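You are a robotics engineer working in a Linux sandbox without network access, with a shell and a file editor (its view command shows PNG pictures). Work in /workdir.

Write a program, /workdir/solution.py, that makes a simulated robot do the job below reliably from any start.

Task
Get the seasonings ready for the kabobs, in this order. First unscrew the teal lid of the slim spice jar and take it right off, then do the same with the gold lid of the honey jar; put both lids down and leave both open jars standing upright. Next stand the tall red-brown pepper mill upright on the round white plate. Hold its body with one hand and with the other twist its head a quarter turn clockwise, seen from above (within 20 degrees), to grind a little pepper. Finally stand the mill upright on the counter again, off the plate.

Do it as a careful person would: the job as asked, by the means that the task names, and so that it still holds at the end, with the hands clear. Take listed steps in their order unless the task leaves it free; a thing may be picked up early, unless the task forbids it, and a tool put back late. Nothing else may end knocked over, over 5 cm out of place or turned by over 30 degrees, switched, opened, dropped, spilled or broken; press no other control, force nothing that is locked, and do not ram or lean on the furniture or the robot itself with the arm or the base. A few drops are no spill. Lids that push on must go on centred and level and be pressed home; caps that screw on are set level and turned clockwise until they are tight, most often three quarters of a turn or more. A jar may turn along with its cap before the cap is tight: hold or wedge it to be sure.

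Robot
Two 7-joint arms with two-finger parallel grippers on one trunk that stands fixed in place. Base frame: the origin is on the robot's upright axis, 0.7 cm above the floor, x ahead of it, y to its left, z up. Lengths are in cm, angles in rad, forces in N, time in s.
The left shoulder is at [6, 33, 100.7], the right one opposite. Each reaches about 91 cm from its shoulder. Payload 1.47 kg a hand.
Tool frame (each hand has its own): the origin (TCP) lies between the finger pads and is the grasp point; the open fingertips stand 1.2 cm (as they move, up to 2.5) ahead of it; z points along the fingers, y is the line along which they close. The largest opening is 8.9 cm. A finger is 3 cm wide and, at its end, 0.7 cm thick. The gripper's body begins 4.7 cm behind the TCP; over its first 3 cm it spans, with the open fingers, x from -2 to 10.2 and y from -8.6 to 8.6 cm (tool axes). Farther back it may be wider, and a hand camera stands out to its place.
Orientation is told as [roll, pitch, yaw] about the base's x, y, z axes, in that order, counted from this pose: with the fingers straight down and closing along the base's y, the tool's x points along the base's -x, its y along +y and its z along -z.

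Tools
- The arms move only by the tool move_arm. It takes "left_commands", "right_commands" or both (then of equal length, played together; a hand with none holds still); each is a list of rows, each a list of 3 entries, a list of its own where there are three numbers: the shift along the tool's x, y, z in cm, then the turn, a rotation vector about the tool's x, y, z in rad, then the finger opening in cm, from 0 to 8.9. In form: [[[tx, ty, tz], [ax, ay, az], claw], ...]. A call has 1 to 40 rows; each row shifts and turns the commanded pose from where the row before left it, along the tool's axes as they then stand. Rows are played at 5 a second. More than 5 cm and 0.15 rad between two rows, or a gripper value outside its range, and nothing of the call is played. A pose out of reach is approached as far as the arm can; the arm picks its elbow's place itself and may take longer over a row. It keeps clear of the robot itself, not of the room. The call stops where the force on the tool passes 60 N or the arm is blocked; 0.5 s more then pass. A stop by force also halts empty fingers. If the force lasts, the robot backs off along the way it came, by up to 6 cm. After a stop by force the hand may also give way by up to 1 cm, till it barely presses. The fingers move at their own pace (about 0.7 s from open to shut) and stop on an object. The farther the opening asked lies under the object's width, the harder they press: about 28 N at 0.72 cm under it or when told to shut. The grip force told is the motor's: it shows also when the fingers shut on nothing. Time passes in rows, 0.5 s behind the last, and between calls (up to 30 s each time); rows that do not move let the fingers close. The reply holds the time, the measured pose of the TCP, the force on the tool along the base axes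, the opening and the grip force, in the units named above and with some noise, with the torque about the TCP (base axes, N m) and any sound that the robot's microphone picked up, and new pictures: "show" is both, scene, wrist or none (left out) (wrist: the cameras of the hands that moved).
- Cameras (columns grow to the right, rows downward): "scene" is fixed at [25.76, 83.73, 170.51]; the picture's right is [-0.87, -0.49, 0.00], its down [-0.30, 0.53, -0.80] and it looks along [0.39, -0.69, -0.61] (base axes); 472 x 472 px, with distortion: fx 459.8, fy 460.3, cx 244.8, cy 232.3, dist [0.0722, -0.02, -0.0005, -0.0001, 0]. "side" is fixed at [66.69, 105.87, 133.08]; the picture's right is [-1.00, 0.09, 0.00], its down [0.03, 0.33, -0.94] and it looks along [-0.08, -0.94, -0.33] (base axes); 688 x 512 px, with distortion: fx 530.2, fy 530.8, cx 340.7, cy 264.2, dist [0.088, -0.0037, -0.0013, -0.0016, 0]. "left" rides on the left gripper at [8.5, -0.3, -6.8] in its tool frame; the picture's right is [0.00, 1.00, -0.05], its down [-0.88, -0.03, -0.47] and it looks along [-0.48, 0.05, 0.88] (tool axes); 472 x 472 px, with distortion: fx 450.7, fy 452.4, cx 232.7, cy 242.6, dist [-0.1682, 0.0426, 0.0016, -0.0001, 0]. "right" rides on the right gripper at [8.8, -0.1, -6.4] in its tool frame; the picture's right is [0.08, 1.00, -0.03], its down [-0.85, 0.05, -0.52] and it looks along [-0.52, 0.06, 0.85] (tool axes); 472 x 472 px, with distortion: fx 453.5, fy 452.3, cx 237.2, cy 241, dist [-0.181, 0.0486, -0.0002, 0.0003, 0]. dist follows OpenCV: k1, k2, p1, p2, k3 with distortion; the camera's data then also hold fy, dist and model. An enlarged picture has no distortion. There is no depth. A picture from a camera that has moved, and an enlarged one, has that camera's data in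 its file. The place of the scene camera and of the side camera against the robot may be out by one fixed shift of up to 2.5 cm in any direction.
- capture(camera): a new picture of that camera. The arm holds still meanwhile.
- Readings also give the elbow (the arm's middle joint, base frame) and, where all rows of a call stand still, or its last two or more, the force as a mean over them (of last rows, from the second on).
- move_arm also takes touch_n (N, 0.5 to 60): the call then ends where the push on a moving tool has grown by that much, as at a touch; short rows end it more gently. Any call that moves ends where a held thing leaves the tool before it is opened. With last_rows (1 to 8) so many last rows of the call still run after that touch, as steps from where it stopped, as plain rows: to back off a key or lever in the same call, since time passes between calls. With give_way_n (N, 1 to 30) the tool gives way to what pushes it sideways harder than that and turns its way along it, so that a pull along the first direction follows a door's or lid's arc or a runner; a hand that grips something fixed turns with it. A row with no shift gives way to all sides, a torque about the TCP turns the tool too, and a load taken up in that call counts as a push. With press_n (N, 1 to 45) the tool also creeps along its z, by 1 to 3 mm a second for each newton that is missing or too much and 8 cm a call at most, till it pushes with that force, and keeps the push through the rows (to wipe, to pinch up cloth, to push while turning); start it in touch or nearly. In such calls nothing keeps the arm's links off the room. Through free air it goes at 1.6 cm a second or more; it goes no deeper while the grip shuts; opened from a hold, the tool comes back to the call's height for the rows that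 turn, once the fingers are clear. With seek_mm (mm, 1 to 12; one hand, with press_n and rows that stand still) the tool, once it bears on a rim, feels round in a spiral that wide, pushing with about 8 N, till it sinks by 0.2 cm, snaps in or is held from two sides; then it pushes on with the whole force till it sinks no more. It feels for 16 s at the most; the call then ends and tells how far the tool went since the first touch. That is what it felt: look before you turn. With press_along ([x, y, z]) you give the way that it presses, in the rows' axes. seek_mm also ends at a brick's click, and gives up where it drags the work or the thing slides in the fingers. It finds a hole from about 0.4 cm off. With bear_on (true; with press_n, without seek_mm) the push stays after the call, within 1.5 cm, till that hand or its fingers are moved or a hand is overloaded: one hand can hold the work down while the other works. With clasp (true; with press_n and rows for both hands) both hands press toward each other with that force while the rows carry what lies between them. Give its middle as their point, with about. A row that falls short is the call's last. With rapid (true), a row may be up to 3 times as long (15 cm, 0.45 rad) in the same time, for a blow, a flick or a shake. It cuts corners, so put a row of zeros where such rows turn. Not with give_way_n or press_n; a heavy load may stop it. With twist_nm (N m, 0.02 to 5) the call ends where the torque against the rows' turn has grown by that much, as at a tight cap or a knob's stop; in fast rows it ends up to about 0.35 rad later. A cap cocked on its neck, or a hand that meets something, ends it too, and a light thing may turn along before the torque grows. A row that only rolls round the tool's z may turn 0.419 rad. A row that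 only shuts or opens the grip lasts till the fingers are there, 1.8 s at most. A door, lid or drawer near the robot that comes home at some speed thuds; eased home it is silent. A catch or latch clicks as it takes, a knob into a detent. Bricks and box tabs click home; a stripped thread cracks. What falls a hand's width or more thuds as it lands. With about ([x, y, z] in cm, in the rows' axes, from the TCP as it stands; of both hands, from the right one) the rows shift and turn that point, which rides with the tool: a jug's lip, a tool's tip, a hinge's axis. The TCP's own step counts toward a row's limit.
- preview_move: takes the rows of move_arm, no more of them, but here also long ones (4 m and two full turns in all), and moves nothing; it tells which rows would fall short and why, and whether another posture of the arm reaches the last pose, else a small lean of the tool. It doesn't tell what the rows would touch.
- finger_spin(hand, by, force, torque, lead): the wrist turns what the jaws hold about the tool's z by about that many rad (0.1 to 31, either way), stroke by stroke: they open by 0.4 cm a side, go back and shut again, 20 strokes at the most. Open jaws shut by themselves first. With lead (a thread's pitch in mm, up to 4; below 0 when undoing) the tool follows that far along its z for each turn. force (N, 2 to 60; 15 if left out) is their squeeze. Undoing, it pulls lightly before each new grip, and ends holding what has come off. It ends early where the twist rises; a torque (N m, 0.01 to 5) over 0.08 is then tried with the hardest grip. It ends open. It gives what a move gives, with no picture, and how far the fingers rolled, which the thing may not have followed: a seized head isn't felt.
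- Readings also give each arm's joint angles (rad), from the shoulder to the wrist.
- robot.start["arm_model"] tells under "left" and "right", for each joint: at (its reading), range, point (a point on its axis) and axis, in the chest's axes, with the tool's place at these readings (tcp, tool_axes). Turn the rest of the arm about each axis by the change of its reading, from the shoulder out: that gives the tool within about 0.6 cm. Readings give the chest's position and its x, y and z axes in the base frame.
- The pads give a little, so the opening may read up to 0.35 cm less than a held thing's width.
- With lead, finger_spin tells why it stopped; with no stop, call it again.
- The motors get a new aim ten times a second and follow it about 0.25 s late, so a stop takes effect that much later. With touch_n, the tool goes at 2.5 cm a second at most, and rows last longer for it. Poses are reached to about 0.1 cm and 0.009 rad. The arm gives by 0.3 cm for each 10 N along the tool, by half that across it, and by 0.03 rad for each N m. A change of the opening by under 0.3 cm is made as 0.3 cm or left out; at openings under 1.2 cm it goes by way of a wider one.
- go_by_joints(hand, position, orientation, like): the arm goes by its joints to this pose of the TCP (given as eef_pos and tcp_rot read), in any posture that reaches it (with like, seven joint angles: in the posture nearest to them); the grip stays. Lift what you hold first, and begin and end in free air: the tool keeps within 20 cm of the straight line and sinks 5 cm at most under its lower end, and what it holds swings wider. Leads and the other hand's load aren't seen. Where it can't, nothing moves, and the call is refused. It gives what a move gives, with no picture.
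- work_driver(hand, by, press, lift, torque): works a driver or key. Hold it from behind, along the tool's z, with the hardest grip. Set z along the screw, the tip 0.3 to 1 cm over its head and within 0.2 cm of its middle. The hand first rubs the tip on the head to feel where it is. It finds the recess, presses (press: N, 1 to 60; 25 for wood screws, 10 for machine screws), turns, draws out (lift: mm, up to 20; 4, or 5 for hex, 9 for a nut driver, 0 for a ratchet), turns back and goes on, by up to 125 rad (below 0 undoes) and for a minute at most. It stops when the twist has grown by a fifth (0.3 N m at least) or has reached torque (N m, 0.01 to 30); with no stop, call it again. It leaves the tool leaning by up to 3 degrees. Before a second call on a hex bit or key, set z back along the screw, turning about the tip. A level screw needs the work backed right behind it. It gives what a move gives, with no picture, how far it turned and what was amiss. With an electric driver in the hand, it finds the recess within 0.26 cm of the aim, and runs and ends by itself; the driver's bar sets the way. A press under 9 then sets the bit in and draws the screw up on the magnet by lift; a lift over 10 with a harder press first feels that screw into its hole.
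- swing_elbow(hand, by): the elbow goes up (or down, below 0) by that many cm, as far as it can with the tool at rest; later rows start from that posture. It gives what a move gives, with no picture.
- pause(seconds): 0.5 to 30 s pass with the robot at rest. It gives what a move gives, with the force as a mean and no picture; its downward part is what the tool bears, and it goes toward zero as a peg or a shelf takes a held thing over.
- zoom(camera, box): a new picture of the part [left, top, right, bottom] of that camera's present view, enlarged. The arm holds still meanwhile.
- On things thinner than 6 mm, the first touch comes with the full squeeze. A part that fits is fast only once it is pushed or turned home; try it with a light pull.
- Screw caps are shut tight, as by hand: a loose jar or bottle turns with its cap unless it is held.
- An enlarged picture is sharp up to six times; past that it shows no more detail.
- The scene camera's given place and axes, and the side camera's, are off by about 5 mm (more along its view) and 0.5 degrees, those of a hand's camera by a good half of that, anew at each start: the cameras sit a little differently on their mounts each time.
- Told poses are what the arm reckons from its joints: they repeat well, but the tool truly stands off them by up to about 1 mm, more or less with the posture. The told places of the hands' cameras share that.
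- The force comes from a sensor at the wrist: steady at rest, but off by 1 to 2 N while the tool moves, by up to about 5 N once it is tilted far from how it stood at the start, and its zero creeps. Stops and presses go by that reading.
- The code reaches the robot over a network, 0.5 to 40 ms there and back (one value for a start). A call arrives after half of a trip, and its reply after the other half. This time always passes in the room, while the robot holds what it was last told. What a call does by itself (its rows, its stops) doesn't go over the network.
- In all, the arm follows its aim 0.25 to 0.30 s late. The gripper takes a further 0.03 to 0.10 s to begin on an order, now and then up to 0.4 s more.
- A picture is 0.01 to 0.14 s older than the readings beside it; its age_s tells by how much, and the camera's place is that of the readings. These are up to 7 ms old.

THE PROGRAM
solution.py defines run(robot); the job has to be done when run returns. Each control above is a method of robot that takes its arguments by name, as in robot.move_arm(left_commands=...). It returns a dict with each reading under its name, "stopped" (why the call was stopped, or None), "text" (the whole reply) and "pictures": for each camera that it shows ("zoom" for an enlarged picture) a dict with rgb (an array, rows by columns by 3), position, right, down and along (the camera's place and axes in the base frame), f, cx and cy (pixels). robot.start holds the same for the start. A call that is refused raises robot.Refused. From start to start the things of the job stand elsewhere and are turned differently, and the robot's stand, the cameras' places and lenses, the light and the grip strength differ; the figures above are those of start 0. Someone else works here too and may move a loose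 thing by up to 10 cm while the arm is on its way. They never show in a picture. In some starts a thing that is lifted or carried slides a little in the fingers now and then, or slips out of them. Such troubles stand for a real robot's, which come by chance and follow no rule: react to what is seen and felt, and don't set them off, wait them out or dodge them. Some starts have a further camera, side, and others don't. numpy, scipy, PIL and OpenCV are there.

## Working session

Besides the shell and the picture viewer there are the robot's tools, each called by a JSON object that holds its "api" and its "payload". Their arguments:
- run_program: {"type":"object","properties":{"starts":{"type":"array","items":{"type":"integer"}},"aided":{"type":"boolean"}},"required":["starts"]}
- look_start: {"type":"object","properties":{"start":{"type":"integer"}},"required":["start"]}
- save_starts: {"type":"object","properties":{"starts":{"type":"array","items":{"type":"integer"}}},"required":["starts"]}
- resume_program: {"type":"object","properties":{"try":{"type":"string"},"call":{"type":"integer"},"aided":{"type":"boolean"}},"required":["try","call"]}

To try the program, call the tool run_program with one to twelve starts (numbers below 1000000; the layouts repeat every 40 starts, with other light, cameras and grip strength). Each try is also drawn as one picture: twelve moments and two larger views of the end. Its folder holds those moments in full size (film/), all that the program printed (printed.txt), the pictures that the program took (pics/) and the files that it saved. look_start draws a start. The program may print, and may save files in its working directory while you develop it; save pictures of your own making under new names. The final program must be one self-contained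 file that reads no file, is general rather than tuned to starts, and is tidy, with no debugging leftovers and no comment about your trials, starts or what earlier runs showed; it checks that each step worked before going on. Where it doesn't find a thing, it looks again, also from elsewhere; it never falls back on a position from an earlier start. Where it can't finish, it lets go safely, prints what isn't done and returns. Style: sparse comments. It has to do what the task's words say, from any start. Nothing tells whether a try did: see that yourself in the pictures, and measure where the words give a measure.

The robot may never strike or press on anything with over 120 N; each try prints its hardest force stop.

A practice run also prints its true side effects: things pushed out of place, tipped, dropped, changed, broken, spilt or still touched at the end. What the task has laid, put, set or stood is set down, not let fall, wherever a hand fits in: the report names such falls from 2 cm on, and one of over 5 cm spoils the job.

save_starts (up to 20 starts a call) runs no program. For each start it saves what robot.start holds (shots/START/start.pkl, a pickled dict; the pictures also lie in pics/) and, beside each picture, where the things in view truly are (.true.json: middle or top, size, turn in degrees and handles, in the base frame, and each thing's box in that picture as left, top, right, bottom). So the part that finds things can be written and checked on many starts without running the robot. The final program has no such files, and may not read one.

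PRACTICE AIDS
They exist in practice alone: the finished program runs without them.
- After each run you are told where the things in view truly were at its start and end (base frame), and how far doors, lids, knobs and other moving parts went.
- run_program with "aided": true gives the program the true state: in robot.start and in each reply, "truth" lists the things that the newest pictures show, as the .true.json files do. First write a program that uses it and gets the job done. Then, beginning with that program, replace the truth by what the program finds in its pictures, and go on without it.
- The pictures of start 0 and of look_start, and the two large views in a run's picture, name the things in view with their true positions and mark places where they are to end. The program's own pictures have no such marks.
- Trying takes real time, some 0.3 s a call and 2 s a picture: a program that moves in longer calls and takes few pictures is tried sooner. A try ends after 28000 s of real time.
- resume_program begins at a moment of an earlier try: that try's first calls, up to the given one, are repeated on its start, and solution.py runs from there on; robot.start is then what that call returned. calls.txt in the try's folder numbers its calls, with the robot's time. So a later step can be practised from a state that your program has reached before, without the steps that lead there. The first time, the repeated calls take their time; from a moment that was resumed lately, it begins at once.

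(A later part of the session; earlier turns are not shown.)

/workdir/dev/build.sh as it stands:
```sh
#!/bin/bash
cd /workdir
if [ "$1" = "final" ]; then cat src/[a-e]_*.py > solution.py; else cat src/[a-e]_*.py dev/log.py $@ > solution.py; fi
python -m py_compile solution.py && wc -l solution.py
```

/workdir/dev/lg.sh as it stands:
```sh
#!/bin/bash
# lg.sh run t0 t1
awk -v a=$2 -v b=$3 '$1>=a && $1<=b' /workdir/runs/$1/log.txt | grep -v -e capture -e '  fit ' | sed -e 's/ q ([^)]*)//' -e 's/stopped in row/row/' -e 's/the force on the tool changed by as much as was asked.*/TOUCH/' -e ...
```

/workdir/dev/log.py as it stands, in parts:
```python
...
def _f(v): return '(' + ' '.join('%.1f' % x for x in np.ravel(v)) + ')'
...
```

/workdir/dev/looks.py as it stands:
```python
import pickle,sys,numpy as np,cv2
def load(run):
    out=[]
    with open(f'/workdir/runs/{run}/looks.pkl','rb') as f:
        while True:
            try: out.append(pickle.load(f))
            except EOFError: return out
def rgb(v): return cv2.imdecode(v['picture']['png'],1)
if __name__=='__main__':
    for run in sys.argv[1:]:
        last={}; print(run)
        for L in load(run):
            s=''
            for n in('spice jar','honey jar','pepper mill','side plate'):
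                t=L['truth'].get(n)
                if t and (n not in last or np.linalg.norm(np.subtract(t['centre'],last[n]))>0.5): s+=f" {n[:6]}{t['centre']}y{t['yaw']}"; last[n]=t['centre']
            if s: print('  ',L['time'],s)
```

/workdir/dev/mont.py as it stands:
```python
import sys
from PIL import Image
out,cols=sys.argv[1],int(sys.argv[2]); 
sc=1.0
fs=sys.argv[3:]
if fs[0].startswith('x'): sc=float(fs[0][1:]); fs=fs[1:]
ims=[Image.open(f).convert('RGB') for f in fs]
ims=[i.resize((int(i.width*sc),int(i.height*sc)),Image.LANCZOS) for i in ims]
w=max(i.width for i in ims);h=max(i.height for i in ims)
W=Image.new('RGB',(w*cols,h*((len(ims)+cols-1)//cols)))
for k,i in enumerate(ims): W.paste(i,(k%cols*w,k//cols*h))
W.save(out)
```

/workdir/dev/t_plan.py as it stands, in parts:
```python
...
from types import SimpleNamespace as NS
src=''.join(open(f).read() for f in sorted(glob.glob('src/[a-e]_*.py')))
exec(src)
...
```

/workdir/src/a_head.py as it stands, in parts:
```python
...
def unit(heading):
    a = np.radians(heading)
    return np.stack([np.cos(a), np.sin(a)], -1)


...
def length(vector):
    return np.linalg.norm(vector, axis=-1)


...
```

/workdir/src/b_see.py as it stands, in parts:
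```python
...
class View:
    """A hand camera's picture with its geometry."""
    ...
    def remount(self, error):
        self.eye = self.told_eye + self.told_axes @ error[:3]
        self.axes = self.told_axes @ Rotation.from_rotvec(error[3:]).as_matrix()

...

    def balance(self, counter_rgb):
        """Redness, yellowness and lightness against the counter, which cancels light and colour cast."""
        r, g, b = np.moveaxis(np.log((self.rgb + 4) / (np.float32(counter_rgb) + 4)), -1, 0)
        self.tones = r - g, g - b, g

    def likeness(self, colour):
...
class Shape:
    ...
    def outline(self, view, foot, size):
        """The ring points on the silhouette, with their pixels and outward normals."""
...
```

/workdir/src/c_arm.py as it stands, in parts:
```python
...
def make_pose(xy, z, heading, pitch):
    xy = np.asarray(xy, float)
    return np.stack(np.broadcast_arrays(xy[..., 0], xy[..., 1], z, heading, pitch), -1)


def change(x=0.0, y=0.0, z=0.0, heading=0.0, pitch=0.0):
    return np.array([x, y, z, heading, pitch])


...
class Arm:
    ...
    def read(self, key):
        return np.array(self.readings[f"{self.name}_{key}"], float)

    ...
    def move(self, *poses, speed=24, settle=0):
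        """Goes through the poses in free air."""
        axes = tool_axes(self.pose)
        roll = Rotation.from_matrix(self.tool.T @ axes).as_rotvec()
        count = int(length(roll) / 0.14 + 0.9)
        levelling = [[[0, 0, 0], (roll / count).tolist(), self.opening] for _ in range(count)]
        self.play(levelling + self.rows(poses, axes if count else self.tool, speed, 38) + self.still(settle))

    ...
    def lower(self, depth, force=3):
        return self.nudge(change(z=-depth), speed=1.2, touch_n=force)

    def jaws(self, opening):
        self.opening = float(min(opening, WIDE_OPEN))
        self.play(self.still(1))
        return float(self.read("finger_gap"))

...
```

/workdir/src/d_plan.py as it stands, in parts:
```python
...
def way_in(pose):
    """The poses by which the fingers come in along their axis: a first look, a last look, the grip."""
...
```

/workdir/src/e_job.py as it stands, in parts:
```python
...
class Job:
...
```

```bash
cd /workdir && dev/lg.sh 009_start25 281 294; cat > dev/carries.py <<'EOF'
import sys,re,glob
for d in sorted(sum([glob.glob('runs/'+a) for a in sys.argv[1:]],[])):
    L=[l for l in open(d+'/log.txt') if '  fit' not in l and 'capture' not in l and 'locate' not in l and 'TRUTH' not in l]
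    for i,l in enumerate(L):
        if '## plan carry' in l:
            rows=[]
            for m in L[i+1:]:
                if '##' in m: break
                g=re.search(r'^\s*([\d.]+).*\(([-\d. ]+)\) gap ([\d.]+) F \(([-\d. ]+)\)',m)
                if g: rows.append((float(g[1]),float(g[2].split()[2]),float(g[3]),float(g[4].split()[2]),'touch' in m))
            k=[j for j in range(1,len(rows)) if rows[j][2]<rows[j-1][2]-1.5 and abs(rows[j][1]-rows[j-1][1])<.3]
            if k:
                r=rows[k[-1]:]
                print(d[9:],' '.join(l.split()[5:10]),'|',' '.join('%+.1f/%.2f/%+.1f%s'%(x[1]-r[0][1],x[2],x[3]-r[0][3],'T'*x[4]) for x in r))
EOF
python dev/carries.py '009_*'
```

```text
 281.9 #162 l 5  (57.36 -18.73 102.93 -45.11 14.14) gap 7.43 F (0.1 1.5 -0.2) T (-0.10 -0.03 -0.14)  
 283.5 #163 l 1  (57.24 -18.76 102.94 -45.12 14.03) gap 3.96 F (-0.4 1.5 0.0) T (-0.07 -0.06 -0.14)  
 284.5 #164 l 2  (57.31 -18.77 104.41 -45.23 13.91) gap 4.00 F (-0.4 1.8 -0.2) T (-0.06 -0.04 -0.15)  
 289.5 #165 l 22  (65.47 23.58 106.16 -9.00 14.08) gap 4.00 F (-0.3 1.6 -1.5) T (-0.05 0.10 -0.19)  
 292.1 #166 l 40 touch3 (65.45 23.58 104.46 -8.96 13.96) gap 4.00 F (0.3 1.9 0.2) T (-0.01 0.02 -0.26) row 10 (left hand): TOUCH
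 293.2 #167 l 1  (65.45 23.59 104.46 -9.02 13.96) gap 6.97 F (-0.1 2.0 0.9) T (-0.08 0.10 -0.26)  
 293.2 ## plan grind c1 pepper mill right h7.0 p14 0 (65.6 23.5) (75.0 0.0) cpu 0
start1 spice jar left h10.7 p68 | +0.0/3.89/+0.0 +1.2/3.89/-0.8 +1.3/3.89/-0.4 +0.0/3.89/+0.4T +0.0/6.86/+0.2
start1 honey jar right h4.6 p25 | +0.0/6.83/+0.0 +1.4/6.83/-3.8 +1.3/6.83/-3.8 +0.0/6.83/-2.5T +0.0/8.88/-0.5
start1 pepper mill right h16.3 p25 | +0.0/4.39/+0.0 +1.2/4.39/-2.9 +3.2/4.32/-3.6 +0.8/4.29/-2.1T +0.9/7.23/+0.7
start1 pepper mill left h11.5 p14 | +0.0/4.03/+0.0 +2.7/4.16/-3.1 +1.0/4.03/+6.8 +0.9/3.99/-0.2T +0.9/6.96/+0.2
start2 spice jar left h4.6 p25 | +0.0/4.28/+0.0 +1.3/4.28/-2.6 +1.4/4.28/-2.9 +0.0/4.28/-0.8T +0.0/7.31/-0.1
start2 honey jar right h10.7 p50 | +0.0/5.96/+0.0 +1.4/5.96/-3.4 +1.3/5.96/-3.2 +0.0/5.96/-2.8T -0.0/8.83/-0.5
start2 pepper mill left h16.3 p25 | +0.0/4.39/+0.0 +1.3/4.39/-2.8 +3.1/4.39/-2.8 +0.6/4.39/-0.3T +0.6/7.31/+0.0
start2 pepper mill left h11.5 p14 | +0.0/4.00/+0.0 +2.8/4.00/-2.5 +0.6/4.00/-2.2 -0.6/4.00/-0.7T -0.6/7.04/-0.1
start25 spice jar left h4.6 p25 | +0.0/4.23/+0.0 +1.2/4.23/-0.6 +1.3/4.23/-0.8 -0.0/4.23/+0.0T -0.0/7.25/-0.1
start25 spice jar left h4.6 p25 | +0.0/4.23/+0.0 +1.4/4.23/-0.8 +1.2/4.23/-0.4 +0.0/4.23/+0.9T -0.0/7.25/+0.5
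start25 honey jar left h4.6 p25 | +0.0/6.88/+0.0 +1.1/6.88/-4.5 +1.4/6.83/-5.0 +0.1/6.83/-3.2T +0.1/8.88/-0.5
start25 honey jar left h4.6 p25 | +0.0/6.92/+0.0 +1.3/6.92/-4.9 +1.2/6.88/-4.1 +0.1/6.88/-2.2T +0.1/8.83/+0.4
start25 pepper mill left h11.5 p14 | +0.0/3.96/+0.0 +1.5/4.00/-0.2 +3.2/4.00/-1.5 +1.5/4.00/+0.2T +1.5/6.97/+0.9
start25 pepper mill left h11.5 p14 | +0.0/3.96/+0.0 +2.7/3.96/-2.0 +0.6/3.96/-2.6 +0.0/3.96/-0.3T +0.0/6.99/-0.1
start3 spice jar left h10.7 p50 | +0.0/3.89/+0.0 +1.4/3.89/-1.9 +1.2/3.89/-1.9 +0.0/3.89/+0.2T +0.0/6.89/+0.1
start3 honey jar left h4.6 p25 | +0.0/6.72/+0.0 +1.2/6.72/-3.5 +1.4/6.72/-4.2 -0.0/6.72/-2.7T +0.0/8.88/-0.7
start3 pepper mill right h16.3 p25 | +0.0/4.31/+0.0 +1.2/4.31/-2.5 +3.4/4.28/-2.3 +0.8/4.28/+0.6T +0.8/7.25/+0.3
start3 pepper mill left h11.5 p14 | +0.0/4.00/+0.0 +2.6/4.00/-2.6 +2.7/3.92/-2.3 +0.0/3.92/-1.9T +0.1/6.89/+0.0
start3 pepper mill left h11.5 p14 | +0.0/4.00/+0.0 +2.5/4.00/-2.6 +0.6/4.00/-2.6 -0.7/3.92/-2.8T -0.5/6.89/-0.1
start4 spice jar left h4.6 p25 | +0.0/4.22/+0.0 +1.4/4.22/-1.0 +1.4/4.22/-1.0 -0.0/4.22/+0.5T -0.0/7.24/+0.1
start4 honey jar left h4.6 p25 | +0.0/6.77/+0.0 +1.1/6.77/-2.8 +1.3/6.77/-3.0 +0.0/6.77/-0.4T +0.0/8.87/-0.2
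start4 pepper mill left h16.3 p25 | +0.0/4.39/+0.0 +1.4/4.39/-2.6 +3.1/4.39/-2.8 +0.8/4.39/-0.6T +0.8/7.31/-0.5
start4 pepper mill right h11.5 p14 | +0.0/4.05/+0.0 +2.5/4.05/-2.1 +2.6/4.05/-2.4 +0.0/4.05/+0.3T +0.0/7.07/+0.0
start4 pepper mill left h11.5 p14 | +0.0/4.01/+0.0 +2.7/4.01/-2.3 +0.6/4.01/-2.1 -0.6/4.01/+0.5T -0.6/7.04/+0.3
start5 spice jar right h4.6 p25 | +0.0/4.24/+0.0 +1.2/4.24/-2.1 +1.4/4.16/-1.8 +0.1/4.16/+0.0T +0.1/7.12/-0.1
start5 honey jar left h10.7 p68 | +0.0/5.88/+0.0 +1.2/5.88/-4.3 +1.1/5.88/-5.0 +0.0/5.88/-3.0T +0.0/8.88/-0.1
start5 pepper mill right h11.5 p14 | +0.0/3.96/+0.0 +1.3/3.92/-2.5 +3.3/3.92/-2.4 +0.7/3.92/-0.1T +0.7/6.88/+0.0
start5 pepper mill right h11.5 p14 | +0.0/3.92/+0.0 +2.6/3.92/-3.0 +0.6/3.92/-2.4 -0.6/3.92/-0.7T -0.6/6.88/+0.0 +22.7/6.88/-0.4 +23.6/8.88/+1.5 +23.8/8.88/+1.5
start6 spice jar right h4.6 p25 | +0.0/4.28/+0.0 +1.4/4.28/-1.2 +1.1/4.28/-1.0 +0.0/4.28/+0.3T +0.0/7.28/+0.4
start6 honey jar right h10.7 p68 | +0.0/5.92/+0.0 +1.2/5.92/-4.5 +1.3/5.92/-4.4 +0.0/5.92/-2.5T +0.0/8.88/-0.1
start6 pepper mill left h16.3 p25 | +0.0/4.28/+0.0 +1.4/4.28/-2.8 +3.0/4.28/-2.9 +0.6/4.28/-2.5T +0.6/7.25/-0.2
start6 pepper mill left h11.5 p14 | +0.0/4.04/+0.0 +2.6/4.04/-2.8 +2.1/4.20/+14.8 +2.1/4.20/-0.1T +2.1/7.25/+0.1 +22.9/7.25/+0.3 +23.8/8.88/+1.6 +23.8/8.88/+1.5 +24.3/8.88/+2.8
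start6 pepper mill right h11.5 p14 | +0.0/4.04/+0.0 +2.7/4.04/-2.9 +0.6/4.04/-2.7 -0.6/4.04/+0.0T -0.6/7.03/+0.0
start9 spice jar right h10.7 p50 | +0.0/3.91/+0.0 +1.2/3.91/-1.1 +1.3/3.91/-1.6 +0.0/3.91/-0.1T +0.0/6.92/-0.3
start9 pepper mill right h21.5 p68 | +0.0/5.62/+0.0 +1.1/5.62/-3.1 +3.1/5.62/-3.0 +0.6/5.62/-1.7T +0.6/8.59/+0.0
start9 pepper mill left h11.5 p14 | +0.0/3.99/+0.0 +2.6/3.99/-3.1 +0.8/3.99/-3.2 -0.6/3.99/+0.0T -0.7/6.95/-0.1 +22.7/6.95/-0.5 +23.8/8.85/-0.2
```

```bash
cd /workdir && sed -n 138,146p runs/009_start4/calls.txt | cut -c1-150; cat > dev/e6.py <<'EOF'

def run(robot):
    robot.start.setdefault("arm_model", {"left": {"point": [[6, 33, 0]], "axis": [[0, 0, 1]]}})
    rd = dict(robot.start)
    robot.start["pictures"] = robot.capture(camera="left")["pictures"]
    a = Arm(robot, rd, "left"); a.opening = 0
    def look(tag, hand=False):
        r = robot.capture(camera="side")
        t = [t for t in r["truth"] if t["name"] == "pepper mill"]
        print(tag, _f(a.pose), a.read("finger_gap"), _f(a.read("wrist_force")), t and (t[0]["centre"], t[0]["tilt"], t[0]["foot_top_z"]))
        if hand: robot.capture(camera="left")
    look("gripped")
    a.move(a.pose + change(z=1.3), speed=5); look("lifted", True)
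    p = a.pose
    for k in range(3):
        a.move(p + change(8, 4, 0, 6), speed=14.5); look("out")
        a.move(p, speed=14.5); look("back")
    look("end", True)
    a.lower(3); a.jaws(7.5); look("down")
    xy = p[:2] + 0.3 * unit(p[3])
    for h, pitch, short in ((11.2, 14, 0.3), (11.2, 8, 0.6)):
        g = make_pose(xy - short * unit(p[3]), 91.2 + h, p[3], pitch)
        a.move(way_in(a.pose)[1], way_in(g)[1], g, speed=9); a.jaws(0); look("gripped", True)
        a.move(g + change(z=3), speed=5); look("lifted", True)
        a.lower(4); a.jaws(5.5); a.move(g + change(z=1.5), speed=5); a.jaws(0); look("higher", True); a.jaws(7.5)
EOF
dev/build.sh dev/e6.py
```

```text
138 237.0 s move_arm
139 237.0 s capture
140 238.7 s move_arm
141 240.4 s move_arm
142 241.5 s move_arm
143 248.8 s move_arm
144 251.7 s move_arm
145 252.7 s move_arm
146 254.4 s move_arm
1351 solution.py
```

{"api": "resume_program", "payload": {"try": "009_start4", "call": 141, "aided": true}}

```text
start 4: the program ran to its end; ended at 282 s after 50 calls; force stops 0; side effects: plate was pushed out of place; the hand isn't clear of pepper mill; picture: runs/010_start4/film.png
truly, at the start (base frame, cm): spice jar middle [68.7, 13.4, 96.2], turned 21.0 degrees; honey jar middle [68.2, -2.3, 96.0], turned -167.0 degrees; pepper mill middle [56.0, -27.6, 101.0], turned -55.0 degrees; side plate middle [67.2, 44.9, 92.2], turned 118.0 degrees; head of the pepper mill middle [56.0, -27.6, 112.3], turned to -0.0 degrees (shut 0.0, open 360.0); long counter top [86.1, -8.4, 91.2], turned -2.0 degrees; lid middle [68.7, 13.4, 100.6], turned 21.0 degrees; lid middle [68.2, -2.3, 100.4], turned -167.0 degrees
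truly, at the end (base frame, cm): spice jar middle [59.9, -12.7, 96.2], turned 0.0 degrees; honey jar middle [60.4, -0.7, 96.0], turned -169.0 degrees; pepper mill middle [55.9, -27.6, 101.0], turned -53.0 degrees; side plate middle [63.5, 25.7, 92.2], turned 118.0 degrees; head of the pepper mill middle [55.9, -27.6, 112.3], turned to -0.0 degrees (shut 0.0, open 360.0); long counter top [86.1, -8.4, 91.2], turned -2.0 degrees; lid middle [70.0, -13.0, 92.1], turned -86.0 degrees; raw beef kabob middle [85.2, -40.5, 92.9]; mixing bowl middle [89.6, -17.8, 96.9], turned -2.0 degrees; raw kabob mix middle [89.6, -17.8, 93.8]; baking drawer middle [70.1, -7.1, 76.5], slid to 0.0 (shut 0.0, open 36.0); pantry drawer middle [68.4, -51.1, 76.5], slid to 0.0 (shut 0.0, open 36.0); kabob tray middle [89.7, -40.9, 92.1], turned -2.0 degrees; lid middle [65.0, 9.3, 91.9], turned 164.0 degrees; raw beef kabob middle [93.6, -41.4, 92.9]; zucchini strip middle [82.8, 6.1, 92.4], turned 80.0 degrees
truly, parts that move: head of the pepper mill turns from 0 (shut) to 360 (open) degrees: -0 at the start, -0 to -0 on the way, -0 at the end; cutlery drawer slides from 0 (shut) to 360 (open) mm: 0 at the start, 0 to 0 on the way, 0 at the end; baking drawer slides from 0 (shut) to 360 (open) mm: 0 at the start, 0 to 0 on the way, 0 at the end; foil drawer slides from 0 (shut) to 360 (open) mm: 0 at the start, 0 to 0 on the way, 0 at the end; pantry drawer slides from 0 (shut) to 360 (open) mm: 0 at the start, 0 to 0 on the way, 0 at the end
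gripped (55.8 -27.2 107.5 -50.5 25.2) 4.39 (-1.0 -0.4 -0.2) ([56.0, -27.6, 101.0], 0, [91.2, 110.9])
lifted (55.7 -27.2 108.7 -50.5 25.3) 4.39 (-0.7 -0.2 -2.5) ([55.9, -27.6, 102.3], 0, [92.5, 112.2])
out (63.7 -23.2 108.8 -44.5 25.0) 4.39 (-0.4 -0.2 -2.7) ([64.1, -23.5, 102.4], 0, [92.5, 112.2])
back (55.7 -27.2 108.7 -50.3 25.6) 4.39 (-0.4 -0.1 -2.7) ([55.9, -27.6, 102.3], 1, [92.4, 112.2])
out (63.8 -23.1 108.8 -44.5 25.1) 4.39 (-0.2 0.2 -2.9) ([64.1, -23.4, 102.3], 0, [92.5, 112.2])
back (55.6 -27.3 108.8 -50.6 25.4) 4.39 (-0.5 0.0 -2.5) ([55.8, -27.7, 102.3], 0, [92.5, 112.2])
out (63.7 -23.3 108.6 -44.6 25.1) 4.39 (-0.3 -0.2 -2.8) ([64.0, -23.7, 102.2], 0, [92.3, 112.1])
back (55.6 -27.2 108.9 -50.2 25.6) 4.39 (-0.4 -0.2 -2.8) ([55.8, -27.5, 102.4], 0, [92.6, 112.3])
end (55.6 -27.2 108.9 -50.2 25.6) 4.39 (-0.4 -0.2 -2.8) ([55.9, -27.5, 102.4], 0, [92.6, 112.3])
down (55.6 -27.2 107.5 -50.2 25.6) 7.51 (-0.4 0.0 -0.6) ([55.8, -27.5, 101.0], 0, [91.2, 110.9])
gripped (55.7 -27.2 102.4 -50.9 14.0) 4.01 (-0.4 -0.2 -0.6) ([55.9, -27.5, 101.0], 0, [91.2, 110.9])
lifted (55.7 -27.2 105.3 -50.3 14.0) 4.01 (-0.6 -0.1 -3.3) ([55.9, -27.4, 103.9], 0, [94.1, 113.8])
higher (55.6 -27.2 103.8 -50.7 14.0) 4.11 (-0.7 -0.2 -0.6) ([55.9, -27.6, 101.0], 0, [91.2, 110.9])
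gripped (55.5 -27.0 102.5 -50.3 8.0) 4.05 (-1.1 -0.1 1.5) ([55.9, -27.6, 101.0], 0, [91.2, 110.9])
lifted (55.5 -27.0 105.4 -50.3 8.1) 4.05 (-0.4 0.0 -3.1) ([55.9, -27.5, 103.9], 0, [94.1, 113.8])
higher (55.5 -27.0 103.9 -50.6 8.1) 4.11 (-0.7 0.1 -0.5) ([55.9, -27.6, 101.0], 0, [91.2, 110.9])
```

```bash
cd /workdir && grep "touch_n': 3" runs/009_start4/log.txt | cut -c1-100; cat > dev/e7.py <<'EOF'

def run(robot):
    for cam in ("side", "scene", "left"):
        try: r = robot.capture(camera=cam)
        except Exception as e: print(e); continue
        print(cam, [(t["name"], t["centre"], t["tilt"]) for t in r["truth"] if t["name"] in ("pepper mill", "lid", "side plate")])
    print(robot.start["text"][:1500])
EOF
dev/build.sh dev/e7.py
```

```text
  56.8 #33 l move 19 {'touch_n': 3} (59.62 -12.44 95.75 -39.89 25.20) gap 4.22 F (-0.5 0.1 -0.1) T (
 115.0 #69 r move 13 {'touch_n': 3} (70.04 -13.13 95.78 -32.11 88.05) gap 3.88 F (0.4 -0.2 1.9) T (-
 139.5 #83 l move 19 {'touch_n': 3} (60.03 -0.46 95.93 -32.14 24.63) gap 6.77 F (-0.9 -0.6 -0.9) T (
 199.1 #119 r move 11 {'touch_n': 3} (64.81 9.12 93.87 36.06 77.91) gap 5.88 F (-0.2 0.6 1.0) T (-0.
 220.9 #130 l move 13 {'touch_n': 3} (67.22 44.85 94.52 2.84 59.98) gap 5.00 F (-0.7 -0.7 0.5) T (0.
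 251.7 #144 l move 40 {'touch_n': 3} (63.26 25.99 108.31 -7.02 24.68) gap 4.39 F (-0.1 -0.2 -0.8) T 
 291.5 #163 r move 40 {'touch_n': 3} (63.43 25.79 103.43 45.72 13.68) gap 4.05 F (1.2 0.1 1.6) T (-0
 347.4 #190 l move 40 {'touch_n': 3} (78.92 58.25 102.72 34.31 14.08) gap 4.01 F (-0.4 -0.6 -0.1) T 
 360.0 #198 l move 13 {'touch_n': 3} (63.62 25.80 94.53 2.47 59.98) gap 5.00 F (0.0 -0.1 0.4) T (-0.
1333 solution.py
```

{"api": "resume_program", "payload": {"try": "009_start4", "call": 143, "aided": true}}

```text
start 4: the program ran to its end; ended at 249 s after 3 calls; force stops 0; side effects: plate was pushed out of place; pepper mill is still touched; picture: runs/011_start4/film.png
truly, at the start (base frame, cm): spice jar middle [68.7, 13.4, 96.2], turned 21.0 degrees; honey jar middle [68.2, -2.3, 96.0], turned -167.0 degrees; pepper mill middle [56.0, -27.6, 101.0], turned -55.0 degrees; side plate middle [67.2, 44.9, 92.2], turned 118.0 degrees; head of the pepper mill middle [56.0, -27.6, 112.3], turned to -0.0 degrees (shut 0.0, open 360.0); long counter top [86.1, -8.4, 91.2], turned -2.0 degrees; lid middle [68.7, 13.4, 100.6], turned 21.0 degrees; lid middle [68.2, -2.3, 100.4], turned -167.0 degrees
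truly, at the end (base frame, cm): spice jar middle [59.9, -12.7, 96.2], turned 0.0 degrees; honey jar middle [60.4, -0.7, 96.0], turned -169.0 degrees; pepper mill middle [62.4, 26.0, 104.2], turned -12.0 degrees; side plate middle [63.5, 25.7, 92.2], turned 118.0 degrees; head of the pepper mill middle [64.3, 25.9, 115.3], turned to 0.0 degrees (shut 0.0, open 360.0); long counter top [86.1, -8.4, 91.2], turned -2.0 degrees; lid middle [65.0, 9.3, 91.9], turned 164.0 degrees; zucchini strip middle [82.8, 6.1, 92.4], turned 80.0 degrees; spare baking sheet middle [93.0, 33.4, 92.4], turned -5.0 degrees; zucchini strip middle [88.6, 3.5, 92.4], turned 85.0 degrees; zucchini tray middle [91.4, 4.6, 92.1], turned -2.0 degrees; zucchini strip middle [94.3, 5.7, 92.4], turned 90.0 degrees; lid middle [70.0, -13.0, 92.1], turned -86.0 degrees
truly, parts that move: head of the pepper mill turns from 0 (shut) to 360 (open) degrees: -0 at the start, -0 to -0 on the way, 0 at the end; baking drawer slides from 0 (shut) to 360 (open) mm: 0 at the start, 0 to 0 on the way, 0 at the end; pantry drawer slides from 0 (shut) to 360 (open) mm: 0 at the start, 0 to 0 on the way, 0 at the end
side [('pepper mill', [62.4, 26.0, 104.2], 10), ('side plate', [63.5, 25.7, 92.2], 0), ('lid', [65.0, 9.3, 91.9], 0), ('lid', [70.0, -13.0, 92.1], 0)]
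scene [('pepper mill', [62.4, 26.0, 104.2], 10), ('side plate', [63.5, 25.7, 92.2], 0), ('lid', [65.0, 9.3, 91.9], 0), ('lid', [70.0, -13.0, 92.1], 0)]
left [('pepper mill', [62.4, 26.0, 104.2], 10), ('side plate', [63.5, 25.7, 92.2], 0), ('lid', [65.0, 9.3, 91.9], 0), ('lid', [70.0, -13.0, 92.1], 0)]
time: 248.8
left_eef_pos: [63.29, 26.02, 110.52]
left_tcp_rot: [0.014, 1.14, 3.032]
left_wrist_force: [-0.4, -0.7, -3.0]
left_torque: [0.04, -0.15, 0.08]
left_finger_gap: 4.39
left_grip_force: 27.6
left_joint angles: [0.658, -0.148, -0.405, 2.389, 0.524, -0.291, -0.496]
left_elbow: [7.58, 34.39, 130.42]
right_eef_pos: [43.12, -54.48, 127.23]
right_tcp_rot: [0.0, 0.666, 2.618]
right_wrist_force: [1.3, -0.3, 0.3]
right_torque: [0.06, 0.19, -0.02]
right_finger_gap: 8.84
right_grip_force: 0.1
right_joint angles: [-0.321, -0.555, -0.127, 1.946, -0.126, 1.08, 0.091]
right_elbow: [-4.69, -30.21, 128.29]
left joints allow a turn about the tool's z of: [5.236, -5.236]
chest position: [-0.0, -0.01, 100.71]
chest axes: [[1.0, 0.0, -0.0001], [0.0, 1.0, 0.0], [0.0001, 0.0, 1.0]]
```

```bash
cd /workdir && python dev/mont.py pics/a.png 5 x0.6 runs/010_start4/pics/*left.png runs/011_start4/pics/*.png; ls runs/010_start4/pics/*left.png runs/011_start4/pics/*.png | tr '\n' ' '
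```

```text
runs/010_start4/pics/173_left.png runs/010_start4/pics/177_left.png runs/010_start4/pics/192_left.png runs/010_start4/pics/200_left.png runs/010_start4/pics/203_left.png runs/010_start4/pics/209_left.png runs/010_start4/pics/215_left.png runs/010_start4/pics/218_left.png runs/010_start4/pics/224_left.png runs/011_start4/pics/176_side.png runs/011_start4/pics/177_scene.png runs/011_start4/pics/178_left.png 
```

View /workdir/pics/a.png

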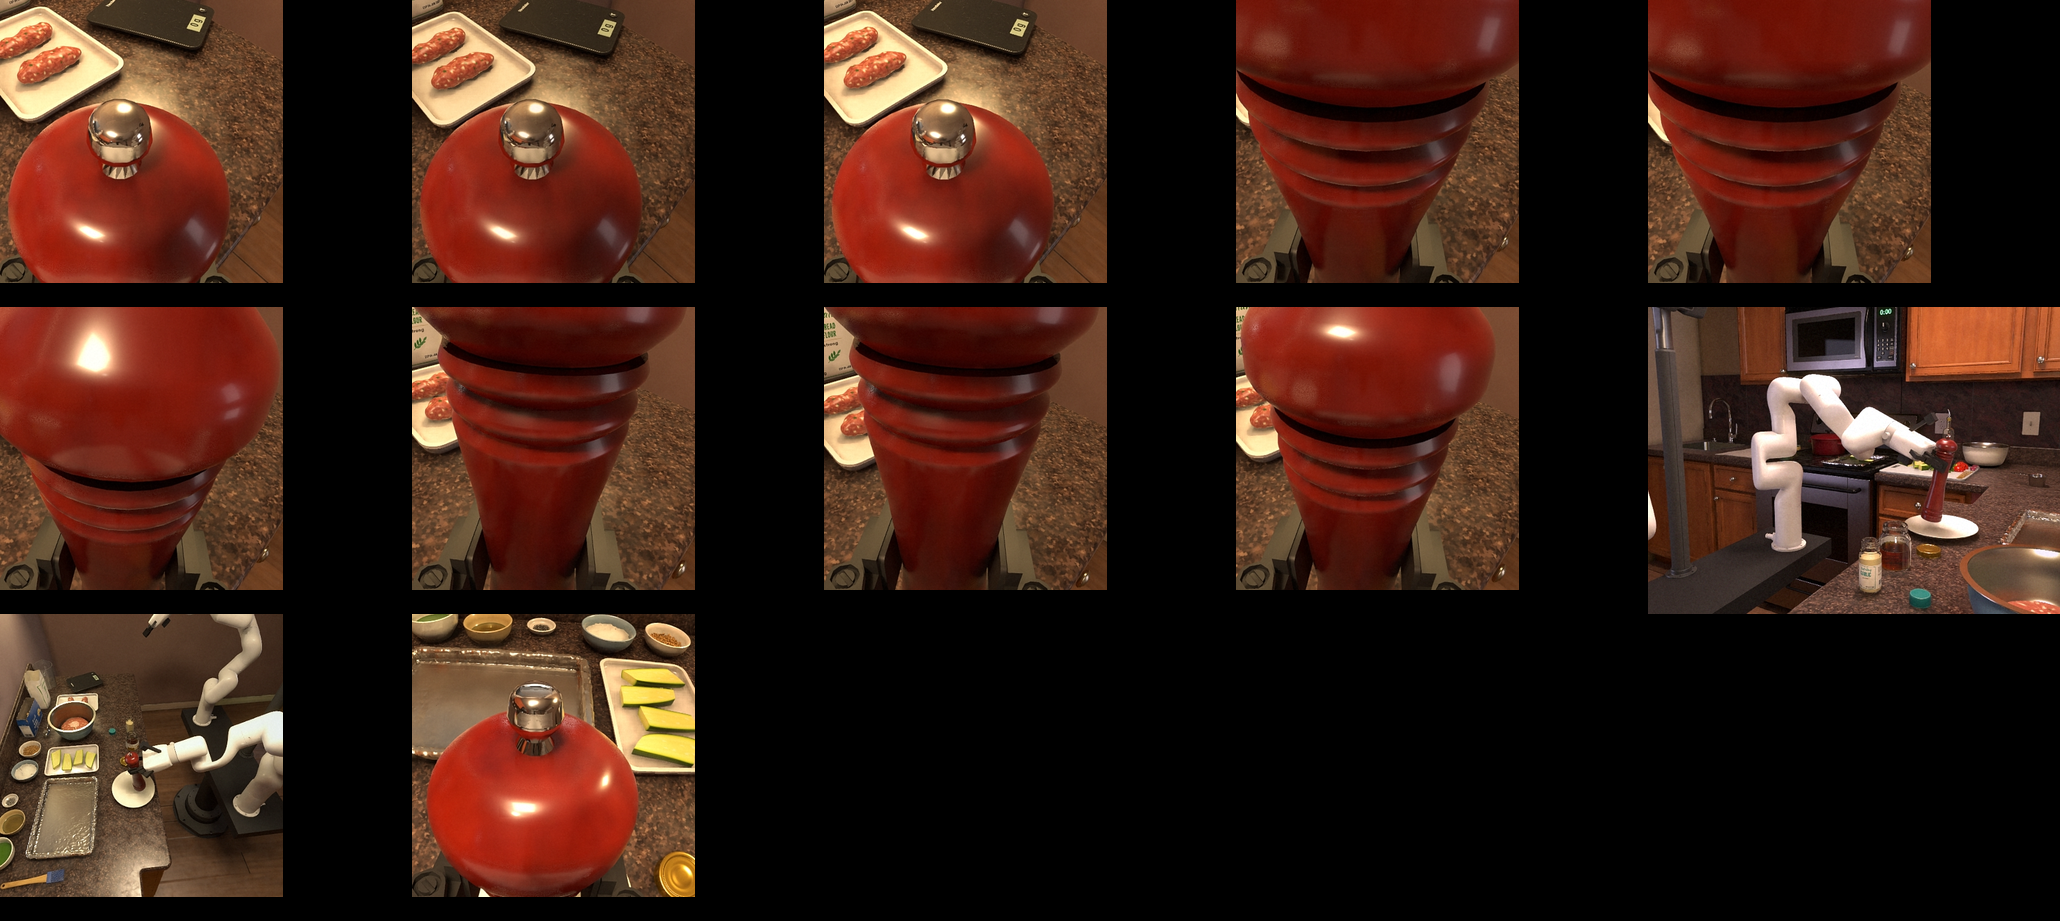

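```bash
cd /workdir && grep -e '#6[789] ' -e '#70 ' runs/009_start4/log.txt | cut -c1-200; dev/lg.sh 009_start2 168 212 130; dev/lg.sh 009_start3 226 238 150; echo; grep -h -A1 "touch_n': 6" runs/009_*/log.txt | grep -v touch | grep -v '^--' | awk '$5>5' | sed -e 's/ T (.*q / /' | cut -c1-140
```

```text
 110.9 #67 r move 4 {'touch_n': 6} (59.98 -12.84 104.59 -2.33 90.23) gap 3.88 F (-0.2 0.2 -0.4) T (-0.02 -0.04 0.00) q (-0.1 0.4 0.6 1.3 -0.2 1.5 0.5)  
 113.9 #68 r move 11  (70.06 -13.10 95.79 -32.04 88.28) gap 3.88 F (0.2 -0.1 3.7) T (-0.22 -0.28 -0.04) q (0.0 0.8 0.5 1.0 -0.4 1.4 1.0)  
 115.0 #69 r move 13 {'touch_n': 3} (70.04 -13.13 95.78 -32.11 88.05) gap 3.88 F (0.4 -0.2 1.9) T (-0.07 -0.14 0.01) q (0.1 0.8 0.5 1.0 -0.4 1.4 1.0) stopped in row 3 (right hand): the force on the to
 116.0 #70 r move 1  (69.94 -13.12 95.92 -32.00 88.91) gap 5.37 F (0.9 -0.1 3.1) T (-0.12 -0.18 0.06) q (0.1 0.8 0.5 1.0 -0.4 1.4 1.0)  
 169.4 #96 r 11  (55.17 -37.34 104.66 -93.20 90.11) gap 7.64 F (-0.1 -0.1 0.5) T (0.01 0.00 0.02)  
 171.2 #97 r 6 touch6 (55.21 -37.50 102.08 -92.80 90.11) gap 7.64 F (-0.1 -0.5 0.7) T (0.06 -0.02 0.02)  
 172.7 #98 r 1  (55.26 -37.43 102.05 -92.91 90.11) gap 5.89 F (0.0 -0.2 0.9) T (0.05 0.00 0.01)  
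 175.4 #99 r 11  (55.29 -37.39 102.13 -16.42 90.11) gap 5.89 F (2.1 1.2 1.2) T (0.04 -0.01 0.00)  
 176.4 #100 r 2  (55.29 -37.39 102.56 -16.42 90.00) gap 5.89 F (2.9 1.3 -3.0) T (-0.28 -0.11 0.01)  
 177.1 #101 r 1  (55.30 -37.38 102.10 -16.42 90.11) gap 5.89 F (2.1 1.3 1.1) T (0.01 -0.04 0.01)  
 178.4 #102 r 1  (55.28 -37.41 102.10 -16.71 90.23) gap 7.31 F (0.0 0.1 0.4) T (-0.03 0.01 0.00)  
 179.8 #103 r 4  (55.24 -37.42 102.09 -92.68 89.66) gap 7.31 F (0.0 0.1 0.1) T (-0.02 0.02 0.01)  
 181.3 #104 r 1  (55.25 -37.43 102.07 -92.80 89.89) gap 5.89 F (0.3 0.0 0.4) T (0.02 0.01 0.00)  
 184.0 #105 r 11  (55.31 -37.38 102.10 -16.42 90.00) gap 5.89 F (2.5 1.5 1.5) T (0.10 -0.08 0.00)  
 185.0 #106 r 2  (55.30 -37.38 102.55 -16.42 89.89) gap 5.89 F (3.1 1.3 -2.7) T (0.06 -0.16 0.02)  
 185.7 #107 r 1  (55.32 -37.37 102.16 -16.42 90.00) gap 5.89 F (2.1 1.9 0.7) T (0.15 -0.04 0.00)  
 186.7 #108 r 1  (55.20 -37.42 102.06 -16.76 90.00) gap 7.29 F (0.0 0.2 0.4) T (-0.03 0.00 0.01)  
 188.0 #109 r 4  (55.21 -37.44 102.04 -92.91 89.89) gap 7.29 F (0.1 0.0 0.3) T (-0.02 0.03 0.01)  
 189.5 #110 r 1  (55.26 -37.43 102.11 -92.68 89.89) gap 5.89 F (0.0 0.1 1.1) T (-0.01 0.01 0.01)  
 192.2 #111 r 11  (55.31 -37.38 102.13 -16.42 89.89) gap 5.89 F (2.6 2.1 2.2) T (-0.03 0.07 0.00)  
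 193.2 #112 r 2  (55.27 -37.38 102.59 -16.54 89.89) gap 5.89 F (3.3 0.8 -1.9) T (-0.06 -0.06 0.00)  
 194.5 #113 r 4 touch6 (55.20 -37.42 103.15 -16.42 90.00) gap 5.89 F (1.2 0.6 0.5) T (-0.04 0.01 0.02) row 4 (right hand): TOUCH
 195.7 #114 r 1  (55.22 -37.43 103.14 -16.42 90.11) gap 8.88 F (0.0 0.1 0.6) T (-0.03 0.02 0.01)  
 201.2 #115 r 25  (55.23 -37.53 120.59 -17.23 74.99) gap 8.88 F (0.1 -0.1 0.4) T (0.00 0.04 0.01)  
 203.3 #116 r 7  (43.25 -54.45 127.38 -30.11 51.90) gap 8.88 F (0.1 -0.3 0.1) T (0.04 0.04 0.02)  
 205.0 #117 l 1  (54.95 -37.26 97.39 -55.12 11.62) gap 8.88 F (-0.1 0.1 -0.4) T (-0.08 -0.05 0.02)  
 208.2 #118 l 11  (46.60 -25.11 126.93 -55.09 12.19) gap 8.88 F (0.0 0.4 -0.2) T (-0.08 -0.02 -0.04)  
 232.2 #131 l 33 press15 (68.18 21.17 94.20 3.41 59.00) gap 5.15 F (-0.6 1.3 14.9) T (0.11 0.05 -0.04)  
 233.2 #132 l 2  (67.92 21.19 95.64 3.47 59.98) gap 5.01 F (-0.2 0.4 -0.1) T (-0.02 0.01 -0.02) row 2 (left hand): the held thing left the tool; the c
 235.3 #133 l 7  (67.84 21.12 120.47 3.47 59.98) gap 5.01 F (-0.2 0.3 0.0) T (-0.02 0.00 -0.02)  

 117.7 #72 r move 8  (68.68 -0.44 95.82 31.73 78.08) gap 3.83 F (-0.1 -0.4 0.3) (0.2 0.8 0.5 1.1 -0.4 1.1 0.1)  
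 211.5 #123 l move 11  (69.00 13.85 95.39 43.81 90.00) gap 5.84 F (0.0 0.5 -0.5) (0.4 0.7 -0.2 1.1 0.1 1.4 1.0)  
 109.6 #68 r move 10  (69.88 -0.73 95.39 35.32 77.91) gap 3.89 F (-0.3 -0.3 0.8) (0.1 0.9 0.7 1.0 -0.5 1.2 0.1)  
 246.2 #137 r move 12  (59.72 -49.95 95.24 -31.43 89.89) gap 5.91 F (-0.3 0.0 0.5) (-0.3 0.3 -0.0 1.7 0.0 1.1 0.2)  
 113.3 #68 r move 8  (69.75 0.73 95.57 4.08 78.08) gap 3.89 F (-0.2 -0.5 -0.2) (0.3 0.9 0.5 0.9 -0.5 1.3 0.6)  
 221.2 #129 r move 12  (73.56 -29.61 95.23 4.11 87.31) gap 5.91 F (-0.1 -0.5 0.0) (0.0 0.7 0.0 1.0 -0.0 1.3 -0.0)  
 115.2 #68 r move 18  (62.61 -24.22 95.15 -90.22 89.89) gap 3.92 F (-0.5 0.1 -0.7) (-0.1 0.4 0.3 1.6 -0.1 1.2 1.8)  
 201.9 #118 r move 10  (73.78 -4.84 94.81 34.16 78.20) gap 5.85 F (-0.4 0.1 -1.4) (0.2 0.9 0.4 0.8 -0.3 1.2 -0.1)  
 113.9 #68 r move 11  (70.06 -13.10 95.79 -32.04 88.28) gap 3.88 F (0.2 -0.1 3.7) (0.0 0.8 0.5 1.0 -0.4 1.4 1.0)  
 196.9 #118 r move 10  (64.79 9.07 95.19 36.06 77.91) gap 5.88 F (-0.2 0.2 0.2) (0.3 0.9 0.6 1.0 -0.5 1.2 0.2)  
 114.3 #70 l move 16  (58.83 56.64 95.56 49.71 90.00) gap 3.84 F (0.1 0.2 -0.2) (-0.4 0.4 -0.0 1.6 0.0 1.2 0.4)  
 204.7 #121 r move 9  (67.79 -24.76 95.25 12.98 90.11) gap 5.84 F (-0.1 -0.2 0.2) (-0.2 0.6 0.4 1.3 -0.2 1.3 0.0)  
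 116.4 #68 l move 21  (58.28 7.05 94.97 -65.29 89.83) gap 3.89 F (-0.2 -0.1 -0.3) (-0.0 0.5 0.6 1.6 -0.3 1.2 -0.5)  
 212.0 #119 r move 9  (68.65 -44.33 94.69 1.98 90.11) gap 5.88 F (0.0 0.0 0.4) (-0.4 0.6 0.3 1.2 -0.2 1.3 -0.1)  
 108.4 #66 r move 15  (55.18 -46.69 94.62 -74.57 89.77) gap 3.88 F (-0.5 -0.5 0.3) (-0.3 0.1 0.0 1.9 -0.0 1.1 1.0)  
 170.7 #105 r move 9  (49.23 -31.62 94.25 18.48 90.17) gap 5.89 F (-0.1 -0.1 0.0) (-0.1 -0.1 0.1 2.2 0.0 1.0 -0.3)  
```

```bash
cd /workdir && export OMP_NUM_THREADS=1 OPENBLAS_NUM_THREADS=1 && cat > dev/t_close.py <<'EOF'
import sys,glob,time
sys.path.insert(0,'dev')
from looks import load,rgb
from types import SimpleNamespace as NS
import pickle
exec(''.join(open(f).read() for f in sorted(glob.glob('src/[a-e]_*.py'))))
START=pickle.load(open('shots/0/start.pkl','rb'))
NAMES={'spice jar':'spice jar','honey jar':'honey jar','pepper mill':'pepper mill','plate':'side plate'}
def view(L,k=0):
    r=L['views'][k]; v=View({**r['picture'],'rgb':rgb(r)},r['hand'],r['tcp'],r['tool'],r['gap']); v.remount(L['mounts'][r['hand']]); v.balance(r['counter_rgb']); v.img=rgb(r); return v
def draw(v,shape,foot,col,im=None,size=1):
    im=v.img.copy() if im is None else im
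    for p in shape.outline(v,np.array(foot),size)[1]: cv2.circle(im,tuple(int(round(x)) for x in p),1,col,-1)
    return im
def sheet(ims,cols=5,k=0.7,name='pics/a.png'):
    ims=[cv2.resize(i,None,fx=k,fy=k,interpolation=cv2.INTER_AREA) for i in ims]
    ims+=[ims[0]*0]*(-len(ims)%cols)
    cv2.imwrite(name,np.vstack([np.hstack(ims[i:i+cols]) for i in range(0,len(ims),cols)])[...,::-1])
def label(im,t): cv2.putText(im,t,(4,22),0,.7,(255,255,255),2); return im
def grey(x): return np.repeat((x.clip(0,1)*255).astype(np.uint8)[...,None],3,2)
def runs(*pats): return [d[5:] for p in pats for d in sorted(glob.glob('runs/'+p))]
EOF
cat > /tmp/d2.py <<'EOF'
exec(open('dev/t_close.py').read())
J=Job(NS(start=START)); ims=[]
for run in runs('009_*'):
    for L in load(run):
        if len(L['views'])>1:
            b=L['truth'].get('mixing bowl'); print(run,b, L['truth'].get('raw kabob mix')) if run[-1]=='4' else 0; continue
        if L['name'] not in NAMES or (L['name'].endswith('jar') and not L['lidded']): continue
        t=L['truth'][NAMES[L['name']]]; th=[x for x in J.things if x.name==L['name']][0]; th.floor=L['floor']
        bad=not L['ok'] or length(L['xy']-t['centre'][:2])>(0.45 if not L['floor'] else 30)
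        if bad:
            v=view(L); sh,h=th.mark
            ims+=[label(draw(v,sh,np.r_[t['centre'][:2],L['z']+h],(0,255,0)),f"{run[9:]} {L['time']}"),grey(v.likeness(sh.colour))]
print(len(ims)); sheet(ims[:36],6,.6)
EOF
python /tmp/d2.py
```

```text
009_start4 {'name': 'mixing bowl', 'centre': [89.6, -17.8, 96.9], 'size': [25.2, 25.2, 11.5], 'yaw': -2.0, 'tilt': 0, 'foot_top_z': [91.2, 102.7]} None
32
```

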